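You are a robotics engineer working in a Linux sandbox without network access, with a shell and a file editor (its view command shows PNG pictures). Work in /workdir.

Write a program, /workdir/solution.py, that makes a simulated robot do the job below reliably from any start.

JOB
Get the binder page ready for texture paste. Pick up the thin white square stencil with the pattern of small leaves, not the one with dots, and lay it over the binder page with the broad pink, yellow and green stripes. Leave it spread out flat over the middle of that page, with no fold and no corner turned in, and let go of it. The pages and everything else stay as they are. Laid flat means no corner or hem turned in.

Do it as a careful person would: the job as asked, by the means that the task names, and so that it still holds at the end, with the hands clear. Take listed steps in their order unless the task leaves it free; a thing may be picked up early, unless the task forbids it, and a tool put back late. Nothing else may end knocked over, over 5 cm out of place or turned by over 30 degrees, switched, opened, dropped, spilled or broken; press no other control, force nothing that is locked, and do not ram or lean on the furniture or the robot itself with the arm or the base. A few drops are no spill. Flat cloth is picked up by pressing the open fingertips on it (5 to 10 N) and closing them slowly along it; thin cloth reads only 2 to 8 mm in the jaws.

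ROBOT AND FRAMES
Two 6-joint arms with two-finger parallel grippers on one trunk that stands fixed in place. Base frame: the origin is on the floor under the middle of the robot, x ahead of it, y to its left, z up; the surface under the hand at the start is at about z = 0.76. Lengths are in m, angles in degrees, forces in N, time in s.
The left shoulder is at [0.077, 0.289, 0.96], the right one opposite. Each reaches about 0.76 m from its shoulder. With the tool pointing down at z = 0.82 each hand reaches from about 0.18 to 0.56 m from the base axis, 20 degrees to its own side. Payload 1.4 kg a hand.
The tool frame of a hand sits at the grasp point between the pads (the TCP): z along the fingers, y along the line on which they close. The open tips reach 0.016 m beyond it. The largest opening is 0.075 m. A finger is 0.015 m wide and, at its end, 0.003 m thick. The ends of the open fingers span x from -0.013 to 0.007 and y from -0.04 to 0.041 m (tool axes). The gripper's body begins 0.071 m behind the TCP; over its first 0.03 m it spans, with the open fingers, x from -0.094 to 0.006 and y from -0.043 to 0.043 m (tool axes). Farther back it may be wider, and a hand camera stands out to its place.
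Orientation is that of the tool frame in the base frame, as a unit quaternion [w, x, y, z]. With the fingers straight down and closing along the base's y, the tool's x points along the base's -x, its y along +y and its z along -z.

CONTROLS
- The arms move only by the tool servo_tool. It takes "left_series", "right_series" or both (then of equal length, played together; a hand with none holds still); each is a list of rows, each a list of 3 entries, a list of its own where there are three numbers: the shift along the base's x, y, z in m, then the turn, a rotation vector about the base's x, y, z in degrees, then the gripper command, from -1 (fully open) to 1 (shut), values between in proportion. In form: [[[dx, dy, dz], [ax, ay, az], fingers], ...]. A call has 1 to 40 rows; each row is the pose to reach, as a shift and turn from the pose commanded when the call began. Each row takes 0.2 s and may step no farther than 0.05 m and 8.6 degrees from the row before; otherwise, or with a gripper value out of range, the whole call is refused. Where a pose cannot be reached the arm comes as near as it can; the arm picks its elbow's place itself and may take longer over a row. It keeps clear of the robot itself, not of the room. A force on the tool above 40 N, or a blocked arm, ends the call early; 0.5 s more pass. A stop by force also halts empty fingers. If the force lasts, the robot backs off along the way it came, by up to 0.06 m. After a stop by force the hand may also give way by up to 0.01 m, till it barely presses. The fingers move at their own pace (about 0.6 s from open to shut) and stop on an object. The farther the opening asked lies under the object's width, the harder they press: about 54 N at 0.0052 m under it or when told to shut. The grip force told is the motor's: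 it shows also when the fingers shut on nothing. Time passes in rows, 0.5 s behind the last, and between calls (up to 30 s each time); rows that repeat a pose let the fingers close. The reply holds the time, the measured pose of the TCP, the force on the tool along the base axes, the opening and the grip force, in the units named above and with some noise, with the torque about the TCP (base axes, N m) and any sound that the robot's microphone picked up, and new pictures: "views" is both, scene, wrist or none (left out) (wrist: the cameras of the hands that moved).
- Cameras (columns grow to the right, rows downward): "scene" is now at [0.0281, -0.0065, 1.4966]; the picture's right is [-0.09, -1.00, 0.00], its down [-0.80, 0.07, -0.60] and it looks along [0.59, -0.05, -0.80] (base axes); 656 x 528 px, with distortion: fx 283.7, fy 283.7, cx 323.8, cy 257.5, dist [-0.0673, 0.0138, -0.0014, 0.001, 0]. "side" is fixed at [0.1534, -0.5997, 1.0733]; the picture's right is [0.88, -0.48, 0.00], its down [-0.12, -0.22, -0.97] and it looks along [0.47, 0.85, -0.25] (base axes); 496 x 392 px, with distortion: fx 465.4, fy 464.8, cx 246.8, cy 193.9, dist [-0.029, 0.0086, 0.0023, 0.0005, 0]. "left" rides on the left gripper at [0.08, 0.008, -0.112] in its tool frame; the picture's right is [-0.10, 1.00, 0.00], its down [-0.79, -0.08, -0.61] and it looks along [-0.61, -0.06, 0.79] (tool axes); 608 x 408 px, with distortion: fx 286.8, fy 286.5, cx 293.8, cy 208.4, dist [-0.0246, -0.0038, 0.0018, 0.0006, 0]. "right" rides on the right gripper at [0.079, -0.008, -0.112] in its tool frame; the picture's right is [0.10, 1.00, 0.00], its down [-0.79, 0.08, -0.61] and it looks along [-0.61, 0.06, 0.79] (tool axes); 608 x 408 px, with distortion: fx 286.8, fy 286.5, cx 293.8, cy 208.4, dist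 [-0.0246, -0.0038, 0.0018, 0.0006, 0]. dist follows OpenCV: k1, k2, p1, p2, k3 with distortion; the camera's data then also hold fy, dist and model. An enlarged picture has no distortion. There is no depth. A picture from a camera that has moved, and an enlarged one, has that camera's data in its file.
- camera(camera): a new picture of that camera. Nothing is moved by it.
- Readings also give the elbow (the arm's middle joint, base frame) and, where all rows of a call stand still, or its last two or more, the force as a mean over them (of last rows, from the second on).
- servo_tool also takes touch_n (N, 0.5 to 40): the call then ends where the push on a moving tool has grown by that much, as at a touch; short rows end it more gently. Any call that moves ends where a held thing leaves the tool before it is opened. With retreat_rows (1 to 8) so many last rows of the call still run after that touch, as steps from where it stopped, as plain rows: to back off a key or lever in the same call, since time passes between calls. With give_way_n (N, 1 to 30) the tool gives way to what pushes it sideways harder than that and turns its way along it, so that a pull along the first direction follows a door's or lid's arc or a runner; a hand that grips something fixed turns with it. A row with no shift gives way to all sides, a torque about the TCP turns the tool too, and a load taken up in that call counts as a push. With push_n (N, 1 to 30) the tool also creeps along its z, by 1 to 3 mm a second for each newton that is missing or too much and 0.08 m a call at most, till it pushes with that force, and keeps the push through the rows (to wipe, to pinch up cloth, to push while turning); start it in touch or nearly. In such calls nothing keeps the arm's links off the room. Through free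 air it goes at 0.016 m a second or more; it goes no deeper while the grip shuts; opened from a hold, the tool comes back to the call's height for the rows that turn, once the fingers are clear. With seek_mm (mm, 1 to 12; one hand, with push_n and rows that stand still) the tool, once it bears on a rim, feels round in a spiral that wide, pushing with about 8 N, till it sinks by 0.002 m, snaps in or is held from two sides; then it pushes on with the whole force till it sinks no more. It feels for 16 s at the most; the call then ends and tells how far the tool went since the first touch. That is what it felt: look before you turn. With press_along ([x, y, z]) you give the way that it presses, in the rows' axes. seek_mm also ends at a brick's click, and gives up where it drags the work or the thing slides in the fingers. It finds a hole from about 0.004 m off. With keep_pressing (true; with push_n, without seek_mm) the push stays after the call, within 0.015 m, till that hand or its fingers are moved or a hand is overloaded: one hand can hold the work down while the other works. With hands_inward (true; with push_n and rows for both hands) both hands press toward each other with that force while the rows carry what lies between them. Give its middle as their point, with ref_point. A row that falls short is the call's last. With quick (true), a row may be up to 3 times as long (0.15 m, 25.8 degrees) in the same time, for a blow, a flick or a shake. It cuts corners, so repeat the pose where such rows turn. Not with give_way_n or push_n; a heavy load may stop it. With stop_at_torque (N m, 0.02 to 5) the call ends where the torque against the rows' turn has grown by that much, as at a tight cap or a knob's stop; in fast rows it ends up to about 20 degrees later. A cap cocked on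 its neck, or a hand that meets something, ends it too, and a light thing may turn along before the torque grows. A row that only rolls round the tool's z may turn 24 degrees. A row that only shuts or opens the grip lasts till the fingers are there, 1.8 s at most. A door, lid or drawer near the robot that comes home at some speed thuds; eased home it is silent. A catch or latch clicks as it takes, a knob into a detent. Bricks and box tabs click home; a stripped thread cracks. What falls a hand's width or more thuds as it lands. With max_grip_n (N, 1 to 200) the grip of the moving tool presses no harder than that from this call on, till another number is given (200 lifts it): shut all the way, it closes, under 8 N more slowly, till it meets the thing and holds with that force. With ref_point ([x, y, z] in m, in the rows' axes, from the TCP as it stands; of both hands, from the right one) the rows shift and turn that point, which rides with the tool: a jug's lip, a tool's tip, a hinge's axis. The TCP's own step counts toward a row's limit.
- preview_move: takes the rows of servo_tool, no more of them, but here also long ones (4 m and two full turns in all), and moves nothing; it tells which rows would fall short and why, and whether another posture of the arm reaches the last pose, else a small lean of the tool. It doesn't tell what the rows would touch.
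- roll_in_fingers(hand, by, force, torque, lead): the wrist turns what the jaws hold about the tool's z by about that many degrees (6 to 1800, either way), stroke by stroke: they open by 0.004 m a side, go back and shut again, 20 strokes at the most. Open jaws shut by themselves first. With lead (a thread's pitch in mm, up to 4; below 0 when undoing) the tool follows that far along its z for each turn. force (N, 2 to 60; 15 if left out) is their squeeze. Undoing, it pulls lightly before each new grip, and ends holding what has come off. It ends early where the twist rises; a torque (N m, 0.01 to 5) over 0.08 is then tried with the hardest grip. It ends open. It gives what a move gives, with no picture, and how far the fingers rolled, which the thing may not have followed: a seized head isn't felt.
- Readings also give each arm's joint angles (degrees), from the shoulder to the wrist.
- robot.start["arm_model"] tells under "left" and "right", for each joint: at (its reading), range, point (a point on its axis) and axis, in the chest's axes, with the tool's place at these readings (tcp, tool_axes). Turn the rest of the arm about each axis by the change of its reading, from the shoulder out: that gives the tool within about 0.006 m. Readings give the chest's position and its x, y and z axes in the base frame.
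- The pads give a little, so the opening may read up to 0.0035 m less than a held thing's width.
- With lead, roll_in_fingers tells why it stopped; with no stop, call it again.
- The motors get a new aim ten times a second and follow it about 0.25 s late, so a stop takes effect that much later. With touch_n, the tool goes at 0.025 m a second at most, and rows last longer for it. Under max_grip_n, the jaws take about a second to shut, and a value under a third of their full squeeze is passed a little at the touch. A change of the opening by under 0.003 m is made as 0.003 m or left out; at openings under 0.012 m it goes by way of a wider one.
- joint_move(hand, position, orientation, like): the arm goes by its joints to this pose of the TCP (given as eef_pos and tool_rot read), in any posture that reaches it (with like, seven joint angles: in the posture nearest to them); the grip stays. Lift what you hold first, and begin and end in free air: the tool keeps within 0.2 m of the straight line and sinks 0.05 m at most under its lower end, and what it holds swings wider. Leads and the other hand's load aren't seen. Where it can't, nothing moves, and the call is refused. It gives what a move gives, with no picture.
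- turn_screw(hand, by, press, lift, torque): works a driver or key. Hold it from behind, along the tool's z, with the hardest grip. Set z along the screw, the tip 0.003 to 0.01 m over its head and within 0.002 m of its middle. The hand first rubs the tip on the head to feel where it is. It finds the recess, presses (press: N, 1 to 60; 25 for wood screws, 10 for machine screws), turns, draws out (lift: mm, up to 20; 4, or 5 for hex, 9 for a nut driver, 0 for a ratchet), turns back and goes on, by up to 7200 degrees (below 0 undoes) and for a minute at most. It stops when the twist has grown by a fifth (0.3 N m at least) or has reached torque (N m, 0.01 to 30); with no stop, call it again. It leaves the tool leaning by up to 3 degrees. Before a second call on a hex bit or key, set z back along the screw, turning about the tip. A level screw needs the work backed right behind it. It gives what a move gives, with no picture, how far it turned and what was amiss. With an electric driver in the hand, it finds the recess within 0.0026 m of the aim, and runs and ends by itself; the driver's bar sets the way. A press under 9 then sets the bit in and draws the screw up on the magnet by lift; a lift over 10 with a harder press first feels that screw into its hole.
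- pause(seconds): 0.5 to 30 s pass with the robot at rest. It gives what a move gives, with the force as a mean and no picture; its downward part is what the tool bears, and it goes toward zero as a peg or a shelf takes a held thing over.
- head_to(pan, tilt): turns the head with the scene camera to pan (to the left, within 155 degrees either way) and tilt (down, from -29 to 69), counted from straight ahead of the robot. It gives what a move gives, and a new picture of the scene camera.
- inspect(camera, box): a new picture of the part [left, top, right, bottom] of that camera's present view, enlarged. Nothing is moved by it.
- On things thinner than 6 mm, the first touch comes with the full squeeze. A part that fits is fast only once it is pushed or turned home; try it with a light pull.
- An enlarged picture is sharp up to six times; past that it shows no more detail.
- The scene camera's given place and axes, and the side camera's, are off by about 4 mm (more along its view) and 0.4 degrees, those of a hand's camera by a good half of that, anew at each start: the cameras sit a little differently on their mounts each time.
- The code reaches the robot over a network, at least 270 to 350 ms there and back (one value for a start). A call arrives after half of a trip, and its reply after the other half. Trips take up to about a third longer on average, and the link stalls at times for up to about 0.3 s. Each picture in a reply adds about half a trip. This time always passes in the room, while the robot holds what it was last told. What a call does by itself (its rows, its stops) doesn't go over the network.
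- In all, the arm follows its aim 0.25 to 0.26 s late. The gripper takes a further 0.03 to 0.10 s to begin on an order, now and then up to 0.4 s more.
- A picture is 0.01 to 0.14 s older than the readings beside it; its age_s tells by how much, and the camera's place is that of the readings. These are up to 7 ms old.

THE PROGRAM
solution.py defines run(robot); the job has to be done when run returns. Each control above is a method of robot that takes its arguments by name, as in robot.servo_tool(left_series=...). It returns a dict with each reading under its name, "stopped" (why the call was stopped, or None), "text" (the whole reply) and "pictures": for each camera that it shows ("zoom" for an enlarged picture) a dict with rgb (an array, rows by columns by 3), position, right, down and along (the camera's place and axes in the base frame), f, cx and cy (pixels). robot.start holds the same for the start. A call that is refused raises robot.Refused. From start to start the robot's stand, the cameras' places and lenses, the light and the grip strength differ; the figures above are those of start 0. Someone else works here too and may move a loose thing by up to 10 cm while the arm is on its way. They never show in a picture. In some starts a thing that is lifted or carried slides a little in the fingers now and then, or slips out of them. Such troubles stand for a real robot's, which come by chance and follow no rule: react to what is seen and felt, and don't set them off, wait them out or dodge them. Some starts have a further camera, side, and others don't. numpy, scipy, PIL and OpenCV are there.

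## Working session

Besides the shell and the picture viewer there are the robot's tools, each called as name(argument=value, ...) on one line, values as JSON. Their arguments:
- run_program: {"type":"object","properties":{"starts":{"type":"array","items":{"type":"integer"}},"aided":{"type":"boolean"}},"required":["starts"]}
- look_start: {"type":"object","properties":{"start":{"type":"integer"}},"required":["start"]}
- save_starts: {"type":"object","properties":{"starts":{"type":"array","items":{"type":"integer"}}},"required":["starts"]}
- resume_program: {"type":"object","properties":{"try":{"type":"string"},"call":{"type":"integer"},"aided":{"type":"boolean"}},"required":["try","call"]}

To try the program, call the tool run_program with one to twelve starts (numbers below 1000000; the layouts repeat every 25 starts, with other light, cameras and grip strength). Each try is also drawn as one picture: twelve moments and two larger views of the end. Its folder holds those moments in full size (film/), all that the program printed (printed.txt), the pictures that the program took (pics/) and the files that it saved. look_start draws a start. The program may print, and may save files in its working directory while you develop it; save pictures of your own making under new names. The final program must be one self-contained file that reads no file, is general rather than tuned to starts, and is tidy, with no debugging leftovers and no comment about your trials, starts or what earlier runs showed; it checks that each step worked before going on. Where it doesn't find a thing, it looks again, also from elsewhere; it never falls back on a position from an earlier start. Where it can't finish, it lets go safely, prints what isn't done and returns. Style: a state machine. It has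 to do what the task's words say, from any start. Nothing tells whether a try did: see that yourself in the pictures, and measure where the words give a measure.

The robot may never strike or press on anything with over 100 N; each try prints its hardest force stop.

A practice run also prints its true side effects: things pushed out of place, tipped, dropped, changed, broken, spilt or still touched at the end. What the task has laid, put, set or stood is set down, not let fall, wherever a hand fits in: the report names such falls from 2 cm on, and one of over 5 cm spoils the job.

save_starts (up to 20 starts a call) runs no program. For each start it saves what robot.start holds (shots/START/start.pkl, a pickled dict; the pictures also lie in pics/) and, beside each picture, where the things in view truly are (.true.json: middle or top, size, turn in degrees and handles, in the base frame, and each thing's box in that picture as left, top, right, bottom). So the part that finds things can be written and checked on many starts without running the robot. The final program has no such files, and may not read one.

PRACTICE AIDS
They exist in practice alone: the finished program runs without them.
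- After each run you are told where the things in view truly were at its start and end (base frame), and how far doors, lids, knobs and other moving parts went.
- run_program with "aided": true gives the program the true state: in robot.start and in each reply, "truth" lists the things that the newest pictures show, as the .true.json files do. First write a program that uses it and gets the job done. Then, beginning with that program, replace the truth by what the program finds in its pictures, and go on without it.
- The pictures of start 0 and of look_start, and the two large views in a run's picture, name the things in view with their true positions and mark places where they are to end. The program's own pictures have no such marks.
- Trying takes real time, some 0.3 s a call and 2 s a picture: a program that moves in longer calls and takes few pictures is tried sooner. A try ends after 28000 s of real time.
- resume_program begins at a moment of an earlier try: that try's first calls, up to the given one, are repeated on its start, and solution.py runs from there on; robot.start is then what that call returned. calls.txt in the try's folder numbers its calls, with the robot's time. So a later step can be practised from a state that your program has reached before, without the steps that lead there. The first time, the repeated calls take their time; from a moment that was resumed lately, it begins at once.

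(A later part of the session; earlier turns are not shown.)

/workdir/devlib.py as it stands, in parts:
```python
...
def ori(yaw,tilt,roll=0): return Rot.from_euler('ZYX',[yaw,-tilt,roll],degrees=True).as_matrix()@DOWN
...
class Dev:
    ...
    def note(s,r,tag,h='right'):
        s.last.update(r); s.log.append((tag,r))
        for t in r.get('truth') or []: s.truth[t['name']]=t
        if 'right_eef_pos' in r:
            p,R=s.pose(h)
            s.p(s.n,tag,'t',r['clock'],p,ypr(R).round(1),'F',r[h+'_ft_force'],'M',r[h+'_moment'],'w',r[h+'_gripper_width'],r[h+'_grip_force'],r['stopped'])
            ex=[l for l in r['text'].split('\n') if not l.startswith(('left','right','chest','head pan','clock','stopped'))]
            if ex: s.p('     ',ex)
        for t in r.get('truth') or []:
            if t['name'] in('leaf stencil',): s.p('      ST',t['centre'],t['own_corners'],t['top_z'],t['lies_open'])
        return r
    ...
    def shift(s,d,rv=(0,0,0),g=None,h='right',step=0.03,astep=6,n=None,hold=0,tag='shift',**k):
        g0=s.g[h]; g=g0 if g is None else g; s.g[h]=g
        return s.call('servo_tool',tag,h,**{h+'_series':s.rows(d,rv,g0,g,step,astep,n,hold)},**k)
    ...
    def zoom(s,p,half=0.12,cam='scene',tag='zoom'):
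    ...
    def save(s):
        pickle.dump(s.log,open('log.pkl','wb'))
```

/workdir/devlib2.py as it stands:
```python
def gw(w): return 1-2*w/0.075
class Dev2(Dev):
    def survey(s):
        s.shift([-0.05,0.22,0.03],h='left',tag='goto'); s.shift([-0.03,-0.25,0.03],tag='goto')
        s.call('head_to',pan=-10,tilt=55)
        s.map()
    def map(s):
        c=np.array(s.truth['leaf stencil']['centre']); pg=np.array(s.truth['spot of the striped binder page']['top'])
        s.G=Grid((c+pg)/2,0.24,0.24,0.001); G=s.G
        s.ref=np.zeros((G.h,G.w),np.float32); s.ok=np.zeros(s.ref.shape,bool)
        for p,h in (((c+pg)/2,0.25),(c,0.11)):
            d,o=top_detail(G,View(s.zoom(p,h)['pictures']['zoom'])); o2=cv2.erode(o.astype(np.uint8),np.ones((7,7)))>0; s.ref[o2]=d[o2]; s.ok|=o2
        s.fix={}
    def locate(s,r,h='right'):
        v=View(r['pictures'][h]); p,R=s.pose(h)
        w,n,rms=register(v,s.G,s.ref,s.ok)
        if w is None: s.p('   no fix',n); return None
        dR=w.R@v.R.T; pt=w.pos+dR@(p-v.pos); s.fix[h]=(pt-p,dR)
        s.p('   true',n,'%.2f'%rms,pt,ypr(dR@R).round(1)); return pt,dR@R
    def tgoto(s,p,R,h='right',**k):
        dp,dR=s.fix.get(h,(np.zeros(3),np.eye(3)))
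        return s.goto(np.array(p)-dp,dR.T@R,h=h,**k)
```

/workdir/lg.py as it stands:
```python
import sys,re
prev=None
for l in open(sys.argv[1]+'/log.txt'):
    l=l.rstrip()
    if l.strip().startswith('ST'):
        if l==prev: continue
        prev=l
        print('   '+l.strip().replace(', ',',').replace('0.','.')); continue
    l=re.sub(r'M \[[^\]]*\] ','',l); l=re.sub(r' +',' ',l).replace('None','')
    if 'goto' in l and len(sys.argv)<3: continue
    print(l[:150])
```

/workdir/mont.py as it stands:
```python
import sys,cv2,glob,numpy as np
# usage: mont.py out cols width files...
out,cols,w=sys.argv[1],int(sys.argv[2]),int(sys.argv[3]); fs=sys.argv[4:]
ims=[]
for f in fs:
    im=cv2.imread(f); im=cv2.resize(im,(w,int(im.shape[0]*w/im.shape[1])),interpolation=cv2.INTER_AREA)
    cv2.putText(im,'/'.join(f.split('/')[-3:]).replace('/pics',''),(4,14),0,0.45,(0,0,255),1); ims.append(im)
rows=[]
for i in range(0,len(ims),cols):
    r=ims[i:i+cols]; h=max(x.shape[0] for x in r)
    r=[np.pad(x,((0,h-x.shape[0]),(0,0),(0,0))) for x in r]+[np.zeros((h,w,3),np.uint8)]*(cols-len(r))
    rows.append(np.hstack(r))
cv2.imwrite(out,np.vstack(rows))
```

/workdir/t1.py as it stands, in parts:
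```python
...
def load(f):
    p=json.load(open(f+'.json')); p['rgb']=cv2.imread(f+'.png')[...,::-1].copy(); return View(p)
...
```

View /workdir/v/a.png

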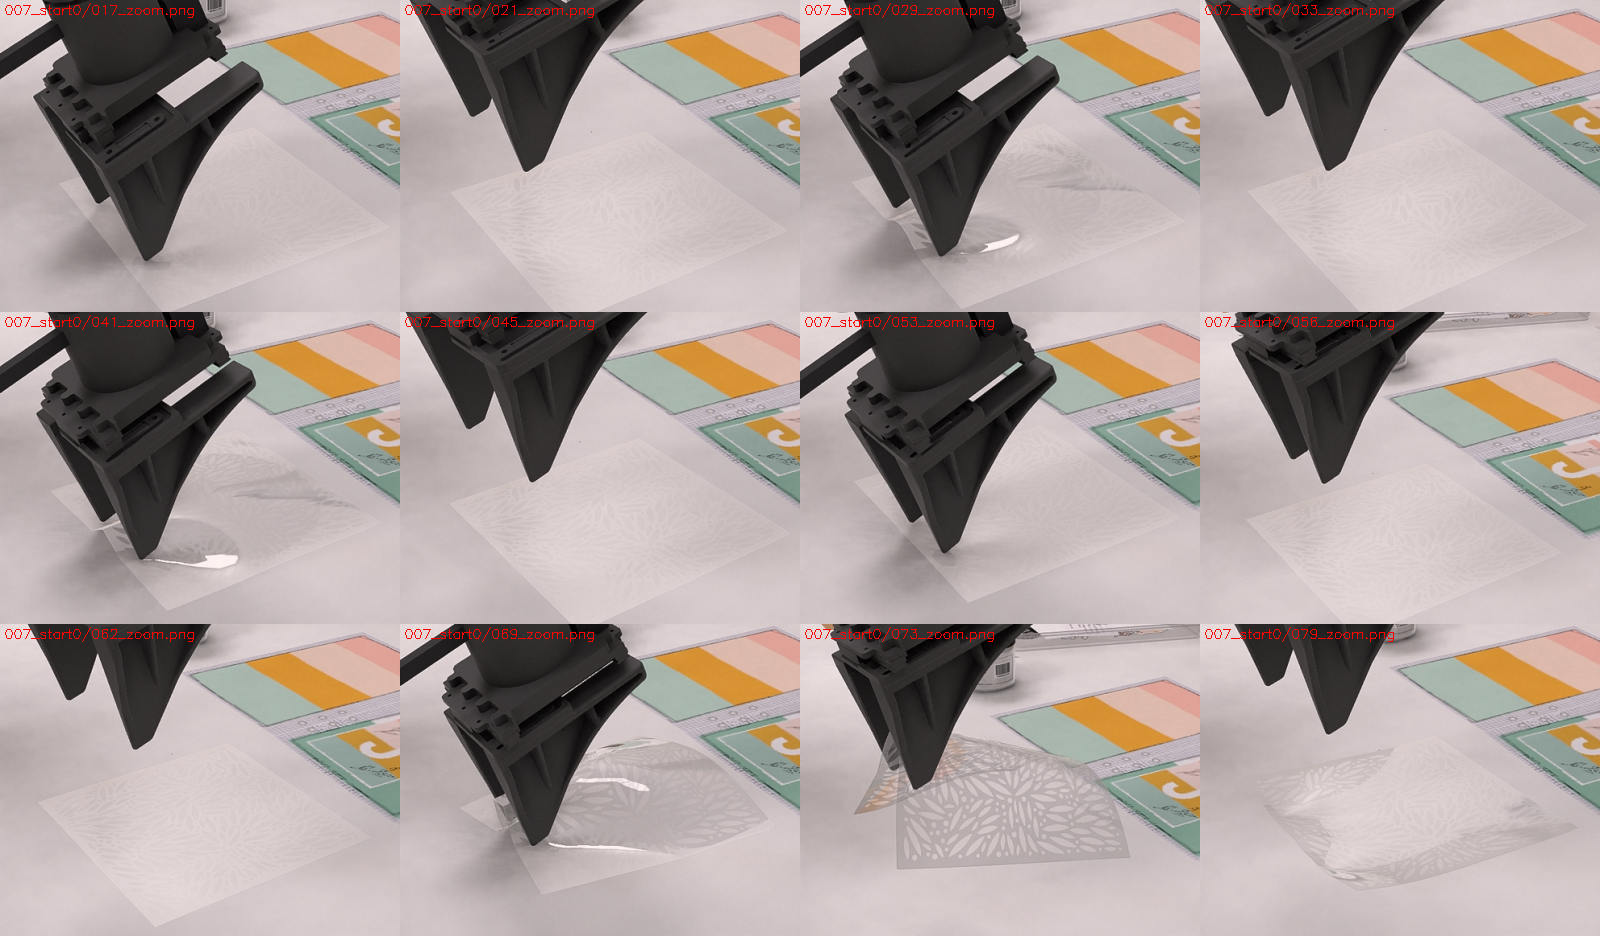

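```bash
cd /workdir; grep -hE "^[0-9]+ (touch|push|close)" runs/006_start0/log.txt runs/007_start0/log.txt | sed 's/stopped in.*//; s/ t [0-9.]* \[[^]]*\]//' | tr -s ' '; ls -l --time-style=full-iso runs/007_start0/solution.py runs/007_start0/film.png solution.py | cut -c30-
```

```text
5 touch [ 2.5 19.7 -0.1] F [0.1, 0.2, 1.0] M [0.01, 0.06, -0.01] w 0.075 0.1 
6 push [ 2.2 21.2 0.8] F [-1.1, 0.1, 6.4] M [0.11, 0.07, 0.04] w 0.075 0.0 None
7 close [ 2. 21.8 1.8] F [-2.3, -1.3, 8.7] M [0.12, 0.16, 0.04] w 0.0492 0.2 None
18 touch [ 4.4 20.6 0.1] F [0.7, 0.6, 0.7] M [0.0, 0.09, 0.01] w 0.075 0.0 
19 push [ 4.4 21.8 0.8] F [-0.7, 0.0, 6.8] M [0.08, 0.08, 0.02] w 0.075 0.1 None
20 close [ 4.3 22.4 2.1] F [0.4, 0.3, 7.6] M [0.04, 0.12, 0.01] w 0.0396 0.0 None
31 touch [-2.2 20.1 0. ] F [1.7, -0.5, 0.1] M [0.0, 0.05, 0.02] w 0.0745 0.0 
32 push [-2.6 21.7 1. ] F [-1.3, -0.5, 7.3] M [0.06, 0.05, 0.02] w 0.0745 0.0 None
33 close [-3.4 22.8 2.2] F [0.1, -0.6, 8.4] M [-0.04, 0.07, 0.0] w 0.0278 1.2 None
44 touch [-2.2 20.1 0.2] F [0.0, 1.2, 1.7] M [0.0, 0.05, -0.01] w 0.075 0.0 
45 push [-2.7 21.3 1.2] F [-2.0, -0.3, 6.3] M [0.1, 0.07, 0.0] w 0.075 0.1 None
46 close [-3. 22.9 2. ] F [-0.8, 0.3, 6.9] M [0.08, 0.06, 0.01] w 0.0216 0.1 None
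57 touch [-0.4 20.8 0.4] F [-0.2, 1.2, 0.7] M [0.04, 0.05, -0.05] w 0.0747 0.0 
58 push [-0.5 22.1 0.9] F [-1.3, -0.4, 6.4] M [0.02, 0.06, 0.05] w 0.0745 0.0 None
59 close [-0.9 23.8 1.8] F [-0.9, 0.8, 7.3] M [-0.03, 0.14, 0.02] w 0.0122 3.6 None
10 touch [ 1.2 21.9 2.7] F [1.0, 1.2, 0.4] M [0.0, 0.0, -0.02] w 0.075 0.1 
11 push [ 1.1 22.8 3. ] F [-0.2, -1.0, 7.1] M [-0.16, 0.12, -0.01] w 0.075 0.2 None
12 close [ 0.8 24.2 3.3] F [-1.1, -0.6, 8.8] M [-0.3, 0.03, -0.06] w 0.0662 0.1 None
19 touch [ 3.5 22. 2.9] F [1.5, 1.7, 0.2] M [-0.09, 0.09, 0.01] w 0.075 0.0 
20 push [ 3.3 22.8 3.2] F [-1.7, -0.5, 8.5] M [-0.35, 0.11, -0.03] w 0.075 0.1 None
21 close [ 3.2 23.5 3. ] F [-3.1, -2.0, 9.2] M [-0.25, 0.03, -0.02] w 0.0566 0.8 None
28 touch [ 4.5 22. 2.6] F [-1.1, -0.5, 0.9] M [0.04, 0.06, 0.01] w 0.075 0.0 
29 push [ 4.4 22.9 3. ] F [-1.8, 1.3, 6.8] M [-0.18, 0.09, -0.02] w 0.075 0.0 None
30 close [ 4.5 24. 3. ] F [-1.5, -1.1, 8.0] M [-0.14, 0.1, -0.01] w 0.0446 1.4 None
37 touch [ 5. 22.1 2.9] F [-1.5, -0.8, 1.0] M [-0.07, -0.02, 0.02] w 0.075 0.2 
38 push [ 5. 22.9 3. ] F [-2.1, -0.9, 7.6] M [-0.25, 0.12, -0.05] w 0.075 0.0 None
39 close [ 4.7 24.6 3.2] F [-1.2, 0.6, 9.0] M [-0.2, 0.09, 0.0] w 0.0359 0.5 None
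50 touch [ 3.3 22. 2.7] F [-0.9, 0.2, 0.1] M [0.0, 0.04, 0.03] w 0.0747 0.1 
51 push [ 3. 23.1 3. ] F [-1.2, -0.4, 7.2] M [-0.2, 0.14, -0.03] w 0.0747 0.1 None
52 close [ 2.6 24.1 3.7] F [-2.2, -2.1, 8.9] M [-0.11, 0.02, 0.05] w 0.0283 1.3 None
946 1970-01-01 00:00:00.000000000 +0000 runs/007_start0/film.png
333 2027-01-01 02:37:30.727174178 +0000 runs/007_start0/solution.py
333 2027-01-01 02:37:15.581873835 +0000 solution.py
```

```bash
cd /workdir; cat > exp.py <<'E'
def trial(D,tilt=0,inset=0.015,F=9,w1=0.045,w2=0.028,roll=-0.4,rise=0.012,carry=True):
    st=D.truth['leaf stencil']; c=np.array(st['centre']); oc=np.array(st['own_corners'])
    e=(oc[0]+oc[1])/2; yaw=np.degrees(np.arctan2(*(c-e)[1::-1])); R=ori(yaw,tilt,roll)
    u=(c-e)/np.linalg.norm(c-e)
    g=e+u*(inset-0.016*np.sin(np.radians(tilt))); g[2]=0.76
    D.p('=== ',dict(tilt=tilt,inset=inset,F=F,w1=w1,w2=w2,roll=roll,rise=rise))
    if not D.fix:
        D.locate(D.tgoto(g+[0,0,0.09],R,views='wrist'))
    D.locate(D.tgoto(g+[0,0,0.06],R,views='wrist'))
    D.tgoto(g+[0,0,0.045],R)
    D.locate(D.tgoto(g+[0,0,0.03],R,views='wrist'))
    D.shift([0,0,-0.04],step=0.004,touch_n=4,tag='touch')
    D.locate(D.shift([0,0,0],n=8,push_n=F,press_along=[0,0,-1],tag='push',views='wrist'))
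    D.shift([0,0,0],g=gw(w1),n=5,tag='close',views='wrist')
    D.zoom(c,0.1,'side')
    fz=D.last['right_ft_force'][2]
    D.shift([0,0,0.0018*(fz-3)],n=4,tag='ease')
    D.shift([0,0,rise+0.006],g=gw(w2),n=6,tag='rise',views='wrist')
    D.zoom(c,0.1,'side')
    D.shift([0,0,0.07],step=0.01,tag='lift',views='wrist')
    D.zoom(c+[0,0,0.05],0.1,'side')
    if D.truth['leaf stencil']['centre'][2]<0.78 or not carry:
        D.shift([0,0,0],g=-1,n=3,tag='open'); return False
    pg=np.array(D.truth['spot of the striped binder page']['top'])
    t=pg+[-0.0765+inset,0,0]; R=ori(2,30)
    D.shift([0,0,0.02],step=0.01,tag='goto')
    D.tgoto(t+[0,0,0.125],R,step=0.015,astep=2.5,tag='carry',views='wrist')
    D.zoom(pg+[0,0,0.05],0.1,'side')
    D.tgoto(t+[0,0,0.06],R,step=0.008,tag='goto')
    D.tgoto(t+[0,0,0.03],R,step=0.005,tag='down')
    D.zoom(pg,0.1,'side')
    D.shift([0,0,0],g=-1,n=6,tag='open')
    D.shift([-0.02,0,0.08],step=0.01,tag='up',views='wrist')
    D.zoom(pg,0.1,'side')
    return True
def pick_params(robot,table):
    import glob
    for s,p in table.items():
        if pickle.load(open(f'/workdir/shots/{s}/start.pkl','rb'))['head pan, tilt']==robot.start['head pan, tilt']: return p
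E
python3 - <<'E'
import pickle
print({s:pickle.load(open(f'/workdir/shots/{s}/start.pkl','rb'))['head pan, tilt'] for s in range(28)},file=open('/workdir/pans.txt','w'))
E
sed -i '/^def pick_params/,$d' exp.py
echo "PANS=$(cat pans.txt)
def start_of(robot): return min(PANS,key=lambda s:np.abs(np.array(PANS[s])-robot.start['head pan, tilt']).sum())" >> exp.py
cat > mk.sh <<'E'
#!/bin/bash
cat devlib.py vis.py devlib2.py exp.py $1 > solution.py
E
cat > e5.py <<'E'
def run(robot):
    D=Dev2(robot); D.survey(); s=start_of(robot)
    P={0:dict(tilt=0,inset=0.015),1:dict(tilt=0,inset=0.04),2:dict(tilt=20,inset=0.015)}[s]
    for w1 in (0.058,0.05,0.042,0.034):
        if trial(D,w1=w1,**P): break
    D.save()
E
./mk.sh e5.py
```

```text
(no output)
```

run_program(starts=[0,1,2], aided=true)

```text
start 0: the program ran to its end; ended at 57 s after 27 calls; force stops 0; side effects: none; picture: runs/008_start0/film.png
truly, at the start (base frame, m): leaf stencil middle [0.38, -0.15, 0.76], its own corners [[0.3, -0.077, 0.76], [0.307, -0.23, 0.76], [0.46, -0.223, 0.76], [0.453, -0.07, 0.76]], 100% lying open; spot of the striped binder page top [0.602, 0.016, 0.76], turned -90.0 degrees; jar lid middle [0.535, 0.173, 0.809], turned -78.0 degrees; texture paste jar middle [0.535, 0.173, 0.786], turned -78.0 degrees; heart print wing cutout middle [0.45, 0.281, 0.761], its own corners [[0.435, 0.302, 0.76], [0.426, 0.27, 0.761], [0.463, 0.247, 0.765], [0.477, 0.307, 0.76]], 100% lying open; tall verse card middle [0.32, -0.35, 0.76], its own corners [[0.263, -0.332, 0.76], [0.288, -0.4, 0.76], [0.377, -0.368, 0.76], [0.352, -0.3, 0.76]], 100% lying open; small lace butterfly middle [0.465, 0.29, 0.762], its own corners [[0.441, 0.31, 0.761], [0.441, 0.27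, 0.762], [0.486, 0.261, 0.763], [0.491, 0.314, 0.761]], 100% lying open; seven-leaf sprig cutout middle [0.459, 0.308, 0.762], its own corners [[0.432, 0.326, 0.763], [0.441, 0.299, 0.762], [0.477, 0.291, 0.762], [0.486, 0.313, 0.762]], 100% lying open; long rose cutout middle [0.484, 0.298, 0.761], its own corners [[0.443, 0.326, 0.761], [0.471, 0.281, 0.761], [0.53, 0.276, 0.761], [0.466, 0.331, 0.761]], 100% lying open; thin-veined lace butterfly middle [0.493, 0.302, 0.762], its own corners [[0.473, 0.322, 0.763], [0.473, 0.286, 0.763], [0.513, 0.273, 0.762], [0.504, 0.335, 0.762]], 100% lying open; spotted lace butterfly middle [0.496, 0.302, 0.763], its own corners [[0.474, 0.322, 0.763], [0.474, 0.282, 0.763], [0.515, 0.264, 0.763], [0.515, 0.34, 0.763]], 100% lying open; narrow heart print cutout middle [0.502, 0.3, 0.76], its own corners [[0.478, 0.321, 0.76], [0.491, 0.273, 0.76], [0.504, 0.273, 0.76], [0.54, 0.312, 0.76]], 100% lying open; word strip middle [0.557, 0.251, 0.762], its own corners [[0.51, 0.274, 0.761], [0.601, 0.221, 0.76], [0.605, 0.228, 0.76], [0.514, 0.281, 0.761]], 100% lying open; paste spatula middle [0.541, -0.322, 0.769], turned 6.0 degrees; long-winged lace butterfly middle [0.514, 0.313, 0.761], its own corners [[0.491, 0.33, 0.761], [0.496, 0.29, 0.762], [0.538, 0.29, 0.761], [0.529, 0.343, 0.762]], 100% lying open; rainbow binder page middle [0.605, -0.129, 0.761], its own corners [[0.5, -0.056, 0.761], [0.5, -0.202, 0.761], [0.71, -0.202, 0.761], [0.71, -0.057, 0.761]], 100% lying open
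truly, at the end (base frame, m): leaf stencil middle [0.605, 0.006, 0.762], its own corners [[0.533, 0.086, 0.765], [0.525, -0.065, 0.76], [0.677, -0.074, 0.761], [0.685, 0.079, 0.761]], 100% lying open; spot of the striped binder page top [0.602, 0.016, 0.76], turned -90.0 degrees; jar lid middle [0.535, 0.173, 0.809], turned -78.0 degrees; texture paste jar middle [0.535, 0.173, 0.786], turned -78.0 degrees; striped binder page middle [0.659, 0.042, 0.761], its own corners [[0.56, 0.123, 0.761], [0.549, -0.024, 0.761], [0.758, -0.04, 0.762], [0.769, 0.107, 0.761]], 100% lying open; wide rose spray cutout middle [0.577, 0.243, 0.761], its own corners [[0.554, 0.269, 0.761], [0.558, 0.225, 0.76], [0.593, 0.208, 0.762], [0.598, 0.255, 0.76]], 100% lying open; word strip middle [0.557, 0.251, 0.762], its own corners [[0.51, 0.274, 0.761], [0.601, 0.221, 0.76], [0.605, 0.228, 0.76], [0.514, 0.281, 0.761]], 100% lying open; heart print wing cutout middle [0.45, 0.281, 0.761], its own corners [[0.435, 0.302, 0.76], [0.426, 0.27, 0.761], [0.463, 0.247, 0.765], [0.477, 0.307, 0.76]], 100% lying open; small lace butterfly middle [0.465, 0.29, 0.762], its own corners [[0.441, 0.31, 0.761], [0.441, 0.27, 0.762], [0.486, 0.261, 0.763], [0.491, 0.314, 0.761]], 100% lying open; long rose cutout middle [0.484, 0.298, 0.761], its own corners [[0.443, 0.326, 0.761], [0.471, 0.281, 0.761], [0.53, 0.276, 0.761], [0.466, 0.331, 0.761]], 100% lying open; rainbow binder page middle [0.751, -0.131, 0.761], its own corners [[0.711, -0.01, 0.76], [0.623, -0.126, 0.761], [0.791, -0.252, 0.761], [0.878, -0.136, 0.761]], 100% lying open; spotted lace butterfly middle [0.496, 0.302, 0.763], its own corners [[0.474, 0.322, 0.763], [0.474, 0.282, 0.763], [0.515, 0.264, 0.763], [0.515, 0.34, 0.763]],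 100% lying open; thin-veined lace butterfly middle [0.493, 0.302, 0.762], its own corners [[0.473, 0.322, 0.763], [0.473, 0.286, 0.763], [0.513, 0.273, 0.762], [0.504, 0.335, 0.762]], 100% lying open; five-leaf sprig cutout middle [0.689, 0.247, 0.768], its own corners [[0.682, 0.277, 0.768], [0.668, 0.24, 0.766], [0.701, 0.227, 0.768], [0.691, 0.277, 0.768]], 100% lying open; long-winged lace butterfly middle [0.514, 0.313, 0.761], its own corners [[0.491, 0.33, 0.761], [0.496, 0.29, 0.762], [0.538, 0.29, 0.761], [0.529, 0.343, 0.762]], 100% lying open; seven-leaf sprig cutout middle [0.459, 0.308, 0.762], its own corners [[0.432, 0.326, 0.763], [0.441, 0.299, 0.762], [0.477, 0.291, 0.762], [0.486, 0.313, 0.762]], 100% lying open

start 1: the program ran to its end; ended at 57 s after 27 calls; force stops 0; side effects: none; picture: runs/008_start1/film.png
truly, at the start (base frame, m): leaf stencil middle [0.38, -0.25, 0.76], its own corners [[0.3, -0.177, 0.76], [0.307, -0.33, 0.76], [0.46, -0.323, 0.76], [0.453, -0.17, 0.76]], 100% lying open; spot of the striped binder page top [0.602, -0.084, 0.76], turned -90.0 degrees; heart print wing cutout middle [0.45, 0.181, 0.761], its own corners [[0.435, 0.202, 0.76], [0.426, 0.17, 0.761], [0.463, 0.147, 0.765], [0.477, 0.207, 0.76]], 100% lying open; small lace butterfly middle [0.465, 0.19, 0.762], its own corners [[0.441, 0.21, 0.761], [0.441, 0.17, 0.762], [0.486, 0.161, 0.763], [0.491, 0.214, 0.761]], 100% lying open; jar lid middle [0.535, 0.073, 0.809], turned -78.0 degrees; seven-leaf sprig cutout middle [0.459, 0.208, 0.762], its own corners [[0.432, 0.226, 0.763], [0.441, 0.199, 0.762], [0.477, 0.191, 0.762], [0.486, 0.213, 0.762]], 100% lying open; long rose cutout middle [0.484, 0.198, 0.761], its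 own corners [[0.443, 0.226, 0.761], [0.471, 0.181, 0.761], [0.53, 0.176, 0.761], [0.466, 0.231, 0.761]], 100% lying open; thin-veined lace butterfly middle [0.493, 0.202, 0.762], its own corners [[0.473, 0.222, 0.763], [0.473, 0.186, 0.763], [0.513, 0.173, 0.762], [0.504, 0.235, 0.762]], 100% lying open; texture paste jar middle [0.535, 0.073, 0.786], turned -78.0 degrees; spotted lace butterfly middle [0.496, 0.202, 0.763], its own corners [[0.474, 0.222, 0.763], [0.474, 0.182, 0.763], [0.515, 0.164, 0.763], [0.515, 0.24, 0.763]], 100% lying open; narrow heart print cutout middle [0.502, 0.2, 0.76], its own corners [[0.478, 0.221, 0.76], [0.491, 0.173, 0.76], [0.504, 0.173, 0.76], [0.54, 0.212, 0.76]], 100% lying open; long-winged lace butterfly middle [0.514, 0.213, 0.761], its own corners [[0.491, 0.23, 0.761], [0.496, 0.19, 0.762], [0.538, 0.19, 0.761], [0.529, 0.243, 0.762]], 100% lying open; word strip middle [0.557, 0.151, 0.762], its own corners [[0.51, 0.174, 0.761], [0.601, 0.121, 0.76], [0.605, 0.128, 0.76], [0.514, 0.181, 0.761]], 100% lying open; tall verse card middle [0.32, -0.45, 0.76], its own corners [[0.263, -0.432, 0.76], [0.288, -0.5, 0.76], [0.377, -0.468, 0.76], [0.352, -0.4, 0.76]], 100% lying open; wide rose spray cutout middle [0.577, 0.143, 0.761], its own corners [[0.554, 0.169, 0.761], [0.558, 0.125, 0.76], [0.593, 0.108, 0.762], [0.598, 0.155, 0.76]], 100% lying open; rainbow binder page middle [0.605, -0.229, 0.761], its own corners [[0.5, -0.156, 0.761], [0.5, -0.302, 0.761], [0.71, -0.302, 0.761], [0.71, -0.157, 0.761]], 100% lying open
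truly, at the end (base frame, m): leaf stencil middle [0.594, -0.084, 0.765], its own corners [[0.514, -0.012, 0.771], [0.523, -0.164, 0.775], [0.674, -0.155, 0.762], [0.665, -0.003, 0.766]], 100% lying open; spot of the striped binder page top [0.602, -0.084, 0.76], turned -90.0 degrees; striped binder page middle [0.599, -0.091, 0.761], its own corners [[0.49, -0.022, 0.761], [0.498, -0.17, 0.762], [0.707, -0.159, 0.762], [0.7, -0.012, 0.761]], 100% lying open; jar lid middle [0.535, 0.073, 0.809], turned -78.0 degrees; texture paste jar middle [0.535, 0.073, 0.786], turned -78.0 degrees; rainbow binder page middle [0.605, -0.229, 0.761], its own corners [[0.5, -0.157, 0.761], [0.5, -0.302, 0.761], [0.71, -0.302, 0.761], [0.71, -0.157, 0.761]], 100% lying open; wide rose spray cutout middle [0.577, 0.143, 0.761], its own corners [[0.554, 0.169, 0.761], [0.558, 0.125, 0.76], [0.593, 0.108, 0.762], [0.598, 0.155, 0.76]], 100% lying open; word strip middle [0.557, 0.151, 0.762], its own corners [[0.51, 0.174, 0.761], [0.601, 0.121, 0.76], [0.605, 0.128, 0.76], [0.514, 0.181, 0.761]], 100% lying open; paper heart middle [0.68, 0.147, 0.768], its own corners [[0.668, 0.158, 0.767], [0.668, 0.134, 0.767], [0.693, 0.139, 0.768], [0.693, 0.153, 0.768]], 100% lying open; five-leaf sprig cutout middle [0.689, 0.147, 0.768], its own corners [[0.682, 0.177, 0.768], [0.668, 0.14, 0.766], [0.701, 0.127, 0.768], [0.691, 0.177, 0.768]], 100% lying open; heart print wing cutout middle [0.45, 0.181, 0.761], its own corners [[0.435, 0.202, 0.76], [0.426, 0.17, 0.761], [0.463, 0.147, 0.765], [0.477, 0.207, 0.76]], 100% lying open; pink rose cluster cutout middle [0.742, 0.138, 0.768], its own corners [[0.723, 0.17, 0.768], [0.723, 0.109, 0.768], [0.763, 0.113, 0.768], [0.754, 0.175, 0.769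]], 100% lying open; small lace butterfly middle [0.465, 0.19, 0.762], its own corners [[0.441, 0.21, 0.761], [0.441, 0.17, 0.762], [0.486, 0.161, 0.763], [0.491, 0.214, 0.761]], 100% lying open; narrow heart print cutout middle [0.502, 0.2, 0.76], its own corners [[0.478, 0.221, 0.76], [0.491, 0.173, 0.76], [0.504, 0.173, 0.76], [0.54, 0.212, 0.76]], 100% lying open; long rose cutout middle [0.484, 0.198, 0.761], its own corners [[0.443, 0.226, 0.761], [0.471, 0.181, 0.761], [0.53, 0.176, 0.761], [0.466, 0.231, 0.761]], 100% lying open; spotted lace butterfly middle [0.496, 0.202, 0.763], its own corners [[0.474, 0.222, 0.763], [0.474, 0.182, 0.763], [0.515, 0.164, 0.763], [0.515, 0.24, 0.763]], 100% lying open

start 2: the program ran to its end; ended at 56 s after 27 calls; force stops 0; side effects: none; picture: runs/008_start2/film.png
truly, at the start (base frame, m): leaf stencil middle [0.38, -0.2, 0.76], its own corners [[0.3, -0.127, 0.76], [0.307, -0.28, 0.76], [0.46, -0.273, 0.76], [0.453, -0.12, 0.76]], 100% lying open; spot of the striped binder page top [0.602, -0.034, 0.76], turned -90.0 degrees; jar lid middle [0.535, 0.123, 0.809], turned -78.0 degrees; heart print wing cutout middle [0.45, 0.231, 0.761], its own corners [[0.435, 0.252, 0.76], [0.426, 0.22, 0.761], [0.463, 0.197, 0.765], [0.477, 0.257, 0.76]], 100% lying open; texture paste jar middle [0.535, 0.123, 0.786], turned -78.0 degrees; small lace butterfly middle [0.465, 0.24, 0.762], its own corners [[0.441, 0.26, 0.761], [0.441, 0.22, 0.762], [0.486, 0.211, 0.763], [0.491, 0.265, 0.761]], 100% lying open; seven-leaf sprig cutout middle [0.459, 0.258, 0.762], its own corners [[0.432, 0.276, 0.763], [0.441, 0.25, 0.762], [0.477, 0.241, 0.762], [0.486, 0.263, 0.762]], 100% lying open;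 long rose cutout middle [0.484, 0.248, 0.761], its own corners [[0.443, 0.276, 0.761], [0.471, 0.231, 0.761], [0.53, 0.226, 0.761], [0.466, 0.281, 0.761]], 100% lying open; thin-veined lace butterfly middle [0.493, 0.252, 0.762], its own corners [[0.472, 0.272, 0.763], [0.472, 0.237, 0.763], [0.513, 0.223, 0.762], [0.504, 0.285, 0.762]], 100% lying open; spotted lace butterfly middle [0.496, 0.252, 0.763], its own corners [[0.474, 0.272, 0.763], [0.474, 0.232, 0.763], [0.515, 0.214, 0.763], [0.515, 0.29, 0.763]], 100% lying open; narrow heart print cutout middle [0.502, 0.251, 0.76], its own corners [[0.477, 0.271, 0.76], [0.491, 0.223, 0.76], [0.504, 0.223, 0.76], [0.54, 0.262, 0.76]], 100% lying open; tall verse card middle [0.32, -0.4, 0.76], its own corners [[0.263, -0.382, 0.76], [0.288, -0.45, 0.76], [0.377, -0.418, 0.76], [0.352, -0.35, 0.76]], 100% lying open; long-winged lace butterfly middle [0.514, 0.263, 0.761], its own corners [[0.491, 0.28, 0.761], [0.496, 0.24, 0.762], [0.538, 0.24, 0.761], [0.529, 0.294, 0.762]], 100% lying open; word strip middle [0.557, 0.201, 0.762], its own corners [[0.51, 0.224, 0.761], [0.601, 0.171, 0.76], [0.605, 0.178, 0.76], [0.514, 0.231, 0.761]], 100% lying open; wide rose spray cutout middle [0.577, 0.193, 0.761], its own corners [[0.554, 0.219, 0.761], [0.558, 0.175, 0.76], [0.593, 0.158, 0.762], [0.598, 0.206, 0.76]], 100% lying open; rainbow binder page middle [0.605, -0.179, 0.761], its own corners [[0.5, -0.106, 0.761], [0.5, -0.252, 0.761], [0.71, -0.252, 0.761], [0.71, -0.106, 0.761]], 100% lying open
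truly, at the end (base frame, m): leaf stencil middle [0.621, -0.047, 0.762], its own corners [[0.546, 0.029, 0.765], [0.544, -0.122, 0.766], [0.697, -0.125, 0.762], [0.698, 0.028, 0.761]], 100% lying open; spot of the striped binder page top [0.602, -0.034, 0.76], turned -90.0 degrees; striped binder page middle [0.598, -0.047, 0.761], its own corners [[0.484, 0.014, 0.761], [0.503, -0.133, 0.762], [0.711, -0.107, 0.761], [0.692, 0.039, 0.761]], 100% lying open; jar lid middle [0.535, 0.123, 0.809], turned -78.0 degrees; texture paste jar middle [0.535, 0.123, 0.786], turned -78.0 degrees; rainbow binder page middle [0.605, -0.179, 0.761], its own corners [[0.5, -0.107, 0.761], [0.5, -0.252, 0.761], [0.71, -0.252, 0.761], [0.709, -0.106, 0.761]], 100% lying open; wide rose spray cutout middle [0.577, 0.193, 0.761], its own corners [[0.554, 0.219, 0.761], [0.558, 0.175, 0.76], [0.593, 0.158, 0.762], [0.598, 0.206, 0.76]], 100% lying open; word strip middle [0.557, 0.201, 0.762], its own corners [[0.51, 0.224, 0.761], [0.601, 0.171, 0.76], [0.605, 0.178, 0.76], [0.514, 0.231, 0.761]], 100% lying open; five-leaf sprig cutout middle [0.689, 0.198, 0.768], its own corners [[0.682, 0.227, 0.768], [0.668, 0.191, 0.766], [0.701, 0.177, 0.768], [0.691, 0.227, 0.768]], 100% lying open; heart print wing cutout middle [0.45, 0.231, 0.761], its own corners [[0.435, 0.252, 0.76], [0.426, 0.22, 0.761], [0.463, 0.197, 0.765], [0.477, 0.257, 0.76]], 100% lying open; small lace butterfly middle [0.465, 0.24, 0.762], its own corners [[0.441, 0.26, 0.761], [0.441, 0.22, 0.762], [0.486, 0.211, 0.763], [0.491, 0.265, 0.761]], 100% lying open; long rose cutout middle [0.484, 0.248, 0.761], its own corners [[0.443, 0.276, 0.761], [0.471, 0.231, 0.761], [0.53, 0.226, 0.761], [0.466, 0.281, 0.761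]], 100% lying open; spotted lace butterfly middle [0.496, 0.252, 0.763], its own corners [[0.474, 0.272, 0.763], [0.474, 0.232, 0.763], [0.515, 0.214, 0.763], [0.515, 0.29, 0.763]], 100% lying open; thin-veined lace butterfly middle [0.493, 0.252, 0.762], its own corners [[0.472, 0.272, 0.763], [0.472, 0.237, 0.763], [0.513, 0.223, 0.762], [0.504, 0.285, 0.762]], 100% lying open; long-winged lace butterfly middle [0.514, 0.263, 0.761], its own corners [[0.491, 0.28, 0.761], [0.496, 0.24, 0.762], [0.538, 0.24, 0.761], [0.529, 0.294, 0.762]], 100% lying open; seven-leaf sprig cutout middle [0.459, 0.258, 0.762], its own corners [[0.432, 0.276, 0.763], [0.441, 0.25, 0.762], [0.477, 0.241, 0.762], [0.486, 0.263, 0.762]], 100% lying open
```

```bash
cd /workdir; sed -i "s/if t\['name'\] in('leaf stencil',): s.p('      ST',t\['centre'\],t\['own_corners'\],t\['top_z'\],t\['lies_open'\])/if t['name']=='leaf stencil': s.p('      ST',t['centre'],t['own_corners'],t['top_z'],t['lies_open'],[u['centre'][:2] for u in r['truth'] if u['name'].endswith('binder page') and 'centre' in u])/" devlib.py; for s in 0 2; do python3 lg.py runs/008_start$s | sed 's/stopped in row.*/STOP/' | tail -n +4; done;  python3 mont.py v/a.png 6 270 $(for s in 0 1 2; do ls runs/008_start$s/pics/*zoom.png | tail -6; done)
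```

```text
=== {'tilt': 0, 'inset': 0.015, 'F': 9, 'w1': 0.058, 'w2': 0.028, 'roll': -0.4, 'rise': 0.012}
 true 467 0.18 [ 0.3205 -0.1671 0.8535] [ 3.2 -1.8 -2.2]
 true 369 0.21 [ 0.323 -0.1535 0.8225] [ 2.7 0.5 -0.6]
 true 275 0.32 [ 0.3181 -0.153 0.7895] [ 2.8 -0. -0.5]
10 touch t 19.0 [ 0.3159 -0.1374 0.7782] [2.1 1.9 2.3] F [0.3, 1.1, 0.2] w 0.075 0.1 STOP
   ST [.38,-.149,.76] [[.3,-.077,.76],[.307,-.229,.76],[.459,-.222,.76],[.452,-.069,.76]] .76 1.0
11 push t 21.4 [ 0.3167 -0.1366 0.7768] [2.3 2.1 2.4] F [-1.3, -1.6, 10.2] w 0.075 0.2 
   ST [.38,-.149,.76] [[.301,-.076,.76],[.307,-.229,.76],[.46,-.222,.76],[.453,-.069,.76]] .76 1.0
 true 228 0.35 [ 0.3191 -0.1527 0.7776] [ 3. 0.3 -0.1]
12 close t 24.4 [ 0.3169 -0.1366 0.7768] [2.4 2. 2.5] F [-1.0, -1.2, 10.1] w 0.0564 1.3 
   ST [.379,-.148,.766] [[.299,-.085,.76],[.304,-.219,.76],[.457,-.221,.762],[.451,-.07,.76]] .78 .99
14 ease t 26.9 [ 0.317 -0.1367 0.7781] [2.4 2. 2.5] F [1.6, 1.1, 2.6] w 0.0564 0.8 
   ST [.379,-.148,.766] [[.299,-.086,.76],[.304,-.219,.76],[.457,-.221,.762],[.451,-.07,.76]] .781 .99
15 rise t 29.5 [ 0.313 -0.1391 0.7893] [2.2 1.2 2.2] F [4.0, 1.3, 0.5] w 0.0283 0.2 
   ST [.373,-.148,.78] [[.294,-.108,.76],[.297,-.202,.76],[.449,-.214,.765],[.443,-.078,.768]] .804 .8
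17 lift t 33.0 [ 0.3134 -0.1382 0.8583] [2.3 0.8 2.2] F [-2.7, -1.7, -1.9] w 0.0283 0.0 
   ST [.369,-.148,.815] [[.288,-.131,.819],[.285,-.168,.806],[.424,-.209,.76],[.424,-.085,.766]] .877 .6
   ST [.369,-.148,.816] [[.289,-.13,.819],[.285,-.168,.806],[.424,-.209,.76],[.424,-.085,.766]] .878 .6
   ST [.361,-.148,.825] [[.284,-.132,.847],[.278,-.168,.836],[.403,-.211,.76],[.403,-.087,.763]] .898 .55
20 carry t 39.8 [0.542 0.0314 0.8914] [-0.7 32.9 3.5] F [4.9, 3.1, 1.0] w 0.0283 0.2 
   ST [.59,.016,.829] [[.52,.034,.86],[.509,.009,.853],[.613,-.052,.76],[.628,.074,.761]] .907 .51
   ST [.59,.016,.829] [[.52,.034,.86],[.509,.01,.853],[.613,-.052,.76],[.628,.074,.761]] .907 .51
   ST [.607,.016,.795] [[.532,.041,.776],[.527,.002,.765],[.667,-.058,.76],[.68,.072,.761]] .84 .65
23 down t 46.0 [0.5392 0.0342 0.7919] [-0.2 32.3 3.2] F [1.7, 0.8, 3.0] w 0.0283 0.4 
   ST [.607,.013,.785] [[.537,.048,.76],[.525,-.024,.76],[.673,-.061,.762],[.686,.072,.776]] .811 .74
25 open t 53.4 [0.5382 0.0347 0.7872] [-0.1 32. 3.2] F [7.0, 6.2, 0.4] w 0.0745 0.1 
   ST [.61,.009,.776] [[.537,.071,.76],[.528,-.05,.76],[.68,-.07,.761],[.688,.08,.771]] .794 .95
26 up t 56.1 [0.5138 0.0303 0.8478] [ 0.7 30. 2. ] F [-0.4, -0.5, -1.4] w 0.0745 0.0 
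   ST [.605,.006,.762] [[.533,.086,.765],[.525,-.065,.76],[.677,-.074,.761],[.685,.079,.761]] .768 1.0
=== {'tilt': 20, 'inset': 0.015, 'F': 9, 'w1': 0.058, 'w2': 0.028, 'roll': -0.4, 'rise': 0.012}
 true 588 0.16 [ 0.3126 -0.2111 0.853 ] [ 4.1 19.9 0.5]
 true 525 0.18 [ 0.3132 -0.2037 0.8199] [ 2.7 20.1 -0.4]
 true 394 0.23 [ 0.3139 -0.202 0.7896] [ 2.5 20.1 -0.6]
10 touch t 18.5 [ 0.3223 -0.1936 0.7783] [ 0.7 20.9 -0. ] F [1.1, -0.1, -0.2] w 0.0749 0.1 STOP
   ST [.382,-.2,.76] [[.304,-.126,.76],[.307,-.278,.76],[.46,-.274,.76],[.456,-.122,.76]] .76 1.0
11 push t 21.0 [ 0.3331 -0.1904 0.7772] [ 0.4 23.4 0.7] F [-2.9, -1.8, 10.4] w 0.0749 0.1 
   ST [.392,-.198,.76] [[.316,-.122,.76],[.316,-.274,.76],[.469,-.274,.76],[.469,-.122,.76]] .76 1.0
 true 233 0.28 [ 0.3149 -0.2021 0.7782] [ 4.6 23.4 0.3]
12 close t 24.6 [ 0.3372 -0.1896 0.7773] [ 0.2 24.4 0.8] F [-2.6, -0.3, 10.1] w 0.0569 1.3 
   ST [.396,-.197,.766] [[.319,-.13,.76],[.317,-.263,.76],[.469,-.274,.76],[.471,-.122,.76]] .781 .99
14 ease t 26.9 [ 0.328 -0.1933 0.7785] [ 0.6 22.3 -0.2] F [-0.5, 0.2, 0.8] w 0.0569 0.4 
   ST [.386,-.202,.767] [[.309,-.134,.76],[.308,-.269,.76],[.46,-.279,.76],[.462,-.127,.76]] .78 .98
15 rise t 29.1 [ 0.3188 -0.1962 0.792 ] [ 0.8 20. -0.5] F [2.7, 2.1, -0.3] w 0.0292 0.6 
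   ST [.374,-.201,.779] [[.296,-.157,.76],[.295,-.252,.76],[.447,-.27,.761],[.447,-.132,.765]] .805 .82
   ST [.374,-.201,.78] [[.297,-.159,.76],[.295,-.249,.76],[.446,-.269,.761],[.447,-.133,.764]] .806 .8
17 lift t 32.1 [ 0.3182 -0.1958 0.8598] [ 1. 19.8 -0.6] F [0.1, -0.6, -2.8] w 0.0263 0.5 
   ST [.371,-.198,.829] [[.294,-.18,.813],[.289,-.219,.803],[.435,-.253,.779],[.438,-.133,.799]] .876 .59
   ST [.371,-.198,.848] [[.293,-.181,.833],[.288,-.219,.823],[.435,-.253,.799],[.437,-.134,.819]] .896 .59
20 carry t 38.9 [ 0.5621 -0.0215 0.8931] [-2.7 31.1 1.5] F [-11.6, -8.4, -2.1] w 0.0263 0.6 
   ST [.621,-.027,.871] [[.549,-.006,.842],[.544,-.044,.83],[.69,-.085,.832],[.695,.034,.856]] .906 .58
   ST [.618,-.03,.799] [[.545,-.008,.772],[.539,-.049,.761],[.686,-.09,.761],[.691,.031,.779]] .836 .6
23 down t 44.8 [ 0.5621 -0.0198 0.7957] [-2.5 30.8 1.3] F [1.4, 0.2, 1.6] w 0.0263 0.3 
   ST [.619,-.035,.784] [[.546,-.007,.761],[.537,-.07,.761],[.685,-.108,.761],[.695,.023,.763]] .814 .71
   ST [.619,-.035,.784] [[.546,-.007,.761],[.537,-.07,.761],[.685,-.108,.761],[.695,.024,.763]] .814 .71
25 open t 52.3 [ 0.5591 -0.0219 0.7885] [-2.2 30.3 0.2] F [-2.5, -3.0, 0.8] w 0.0745 0.1 
   ST [.621,-.047,.762] [[.546,.029,.765],[.544,-.122,.766],[.697,-.125,.762],[.698,.028,.761]] .769 1.0
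26 up t 54.9 [ 0.5348 -0.0239 0.8509] [-1.3 28.5 -1.1] F [-1.3, -1.4, -3.2] w 0.0745 0.0 
```

View /workdir/v/a.png

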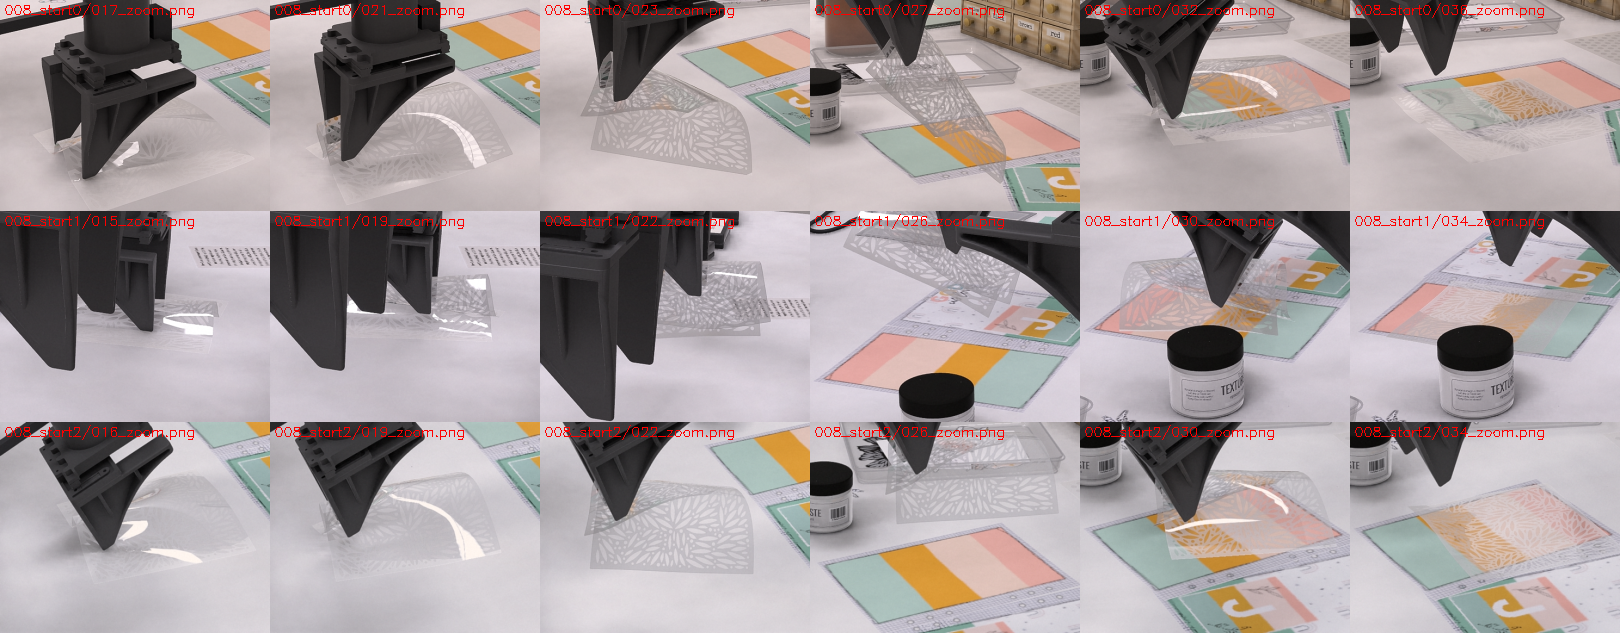

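```bash
cd /workdir
python3 lg.py runs/008_start1 | sed 's/stopped in row.*/STOP/' | tail -n +8; d=runs/008_start; python3 mont.py v/a.png 3 500 $(for s in 0 1 2; do ls $d$s/pics/*right.png | tail -3 | head -1; done) $(for s in 0 1 2; do ls $d$s/pics/*right.png | tail -2 | head -1; done) $(for s in 0 1 2; do ls $d$s/pics/*right.png | tail -1; done)
```

```text
10 touch t 17.5 [ 0.3627 -0.248 0.7768] [ 4.2 -0.7 -0.5] F [1.6, -0.2, 1.7] w 0.075 0.0 STOP
   ST [.379,-.249,.76] [[.299,-.177,.76],[.306,-.329,.76],[.459,-.322,.76],[.451,-.17,.76]] .76 1.0
11 push t 19.9 [ 0.3628 -0.248 0.776 ] [ 4.5 -0.7 -0.5] F [-0.2, -1.1, 10.0] w 0.0748 0.1 
   ST [.379,-.249,.76] [[.299,-.177,.76],[.307,-.329,.76],[.459,-.322,.76],[.452,-.17,.76]] .76 1.0
 true 200 0.38 [ 0.3493 -0.2509 0.7771] [ 2.7 0.9 -0.2]
12 close t 22.5 [ 0.3628 -0.2466 0.7761] [ 4.4 -0.8 -0.4] F [-1.0, -0.8, 10.7] w 0.0576 0.9 
   ST [.379,-.249,.765] [[.298,-.186,.76],[.304,-.318,.76],[.456,-.321,.761],[.449,-.17,.761]] .784 .98
14 ease t 24.7 [ 0.3628 -0.2471 0.7767] [ 4.4 -0.8 -0.4] F [0.8, 0.4, 2.7] w 0.0574 1.2 
   ST [.379,-.249,.765] [[.298,-.186,.76],[.303,-.318,.76],[.456,-.321,.761],[.449,-.17,.761]] .784 .98
15 rise t 26.7 [ 0.3592 -0.2484 0.7884] [ 4.5 -1.6 -0.9] F [1.1, -0.4, -2.4] w 0.0268 1.6 
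   ST [.373,-.251,.772] [[.291,-.217,.76],[.293,-.294,.76],[.443,-.32,.76],[.437,-.176,.76]] .809 .77
17 lift t 29.6 [ 0.3598 -0.2483 0.8563] [ 4.5 -2. -0.8] F [2.2, -0.1, -2.3] w 0.0268 1.0 
   ST [.374,-.249,.831] [[.295,-.223,.812],[.295,-.283,.805],[.443,-.29,.785],[.439,-.194,.798]] .872 .47
   ST [.374,-.249,.832] [[.295,-.223,.813],[.296,-.283,.806],[.444,-.29,.786],[.439,-.193,.799]] .872 .47
   ST [.373,-.249,.851] [[.293,-.224,.832],[.294,-.283,.825],[.442,-.29,.804],[.438,-.194,.818]] .891 .47
20 carry t 36.0 [ 0.5814 -0.0825 0.8961] [ 3.9 29.3 -0.1] F [-13.1, -6.7, -2.8] w 0.0268 0.7 
   ST [.604,-.082,.883] [[.545,-.054,.829],[.549,-.114,.82],[.688,-.123,.876],[.677,-.027,.89]] .933 .42
   ST [.601,-.082,.799] [[.525,-.058,.768],[.526,-.113,.763],[.676,-.127,.765],[.67,-.026,.774]] .832 .47
23 down t 41.4 [ 0.5856 -0.0778 0.7962] [ 3.9 29.8 -0.1] F [0.4, 0.3, 2.8] w 0.0268 0.9 
   ST [.607,-.078,.791] [[.53,-.063,.763],[.528,-.102,.761],[.678,-.131,.761],[.674,-.025,.761]] .826 .49
25 open t 53.6 [ 0.583 -0.0787 0.7898] [ 3.7 29.2 -0.1] F [-0.2, -0.1, 1.0] w 0.075 0.0 
   ST [.604,-.078,.79] [[.527,-.03,.764],[.528,-.131,.767],[.679,-.138,.764],[.677,-.013,.766]] .818 .73
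26 up t 56.2 [ 0.5569 -0.0799 0.8508] [ 4.2 27.1 -0.6] F [-0.9, -1.3, -2.7] w 0.0748 0.0 
   ST [.594,-.084,.765] [[.514,-.012,.771],[.523,-.164,.775],[.674,-.155,.762],[.665,-.003,.766]] .777 1.0
```

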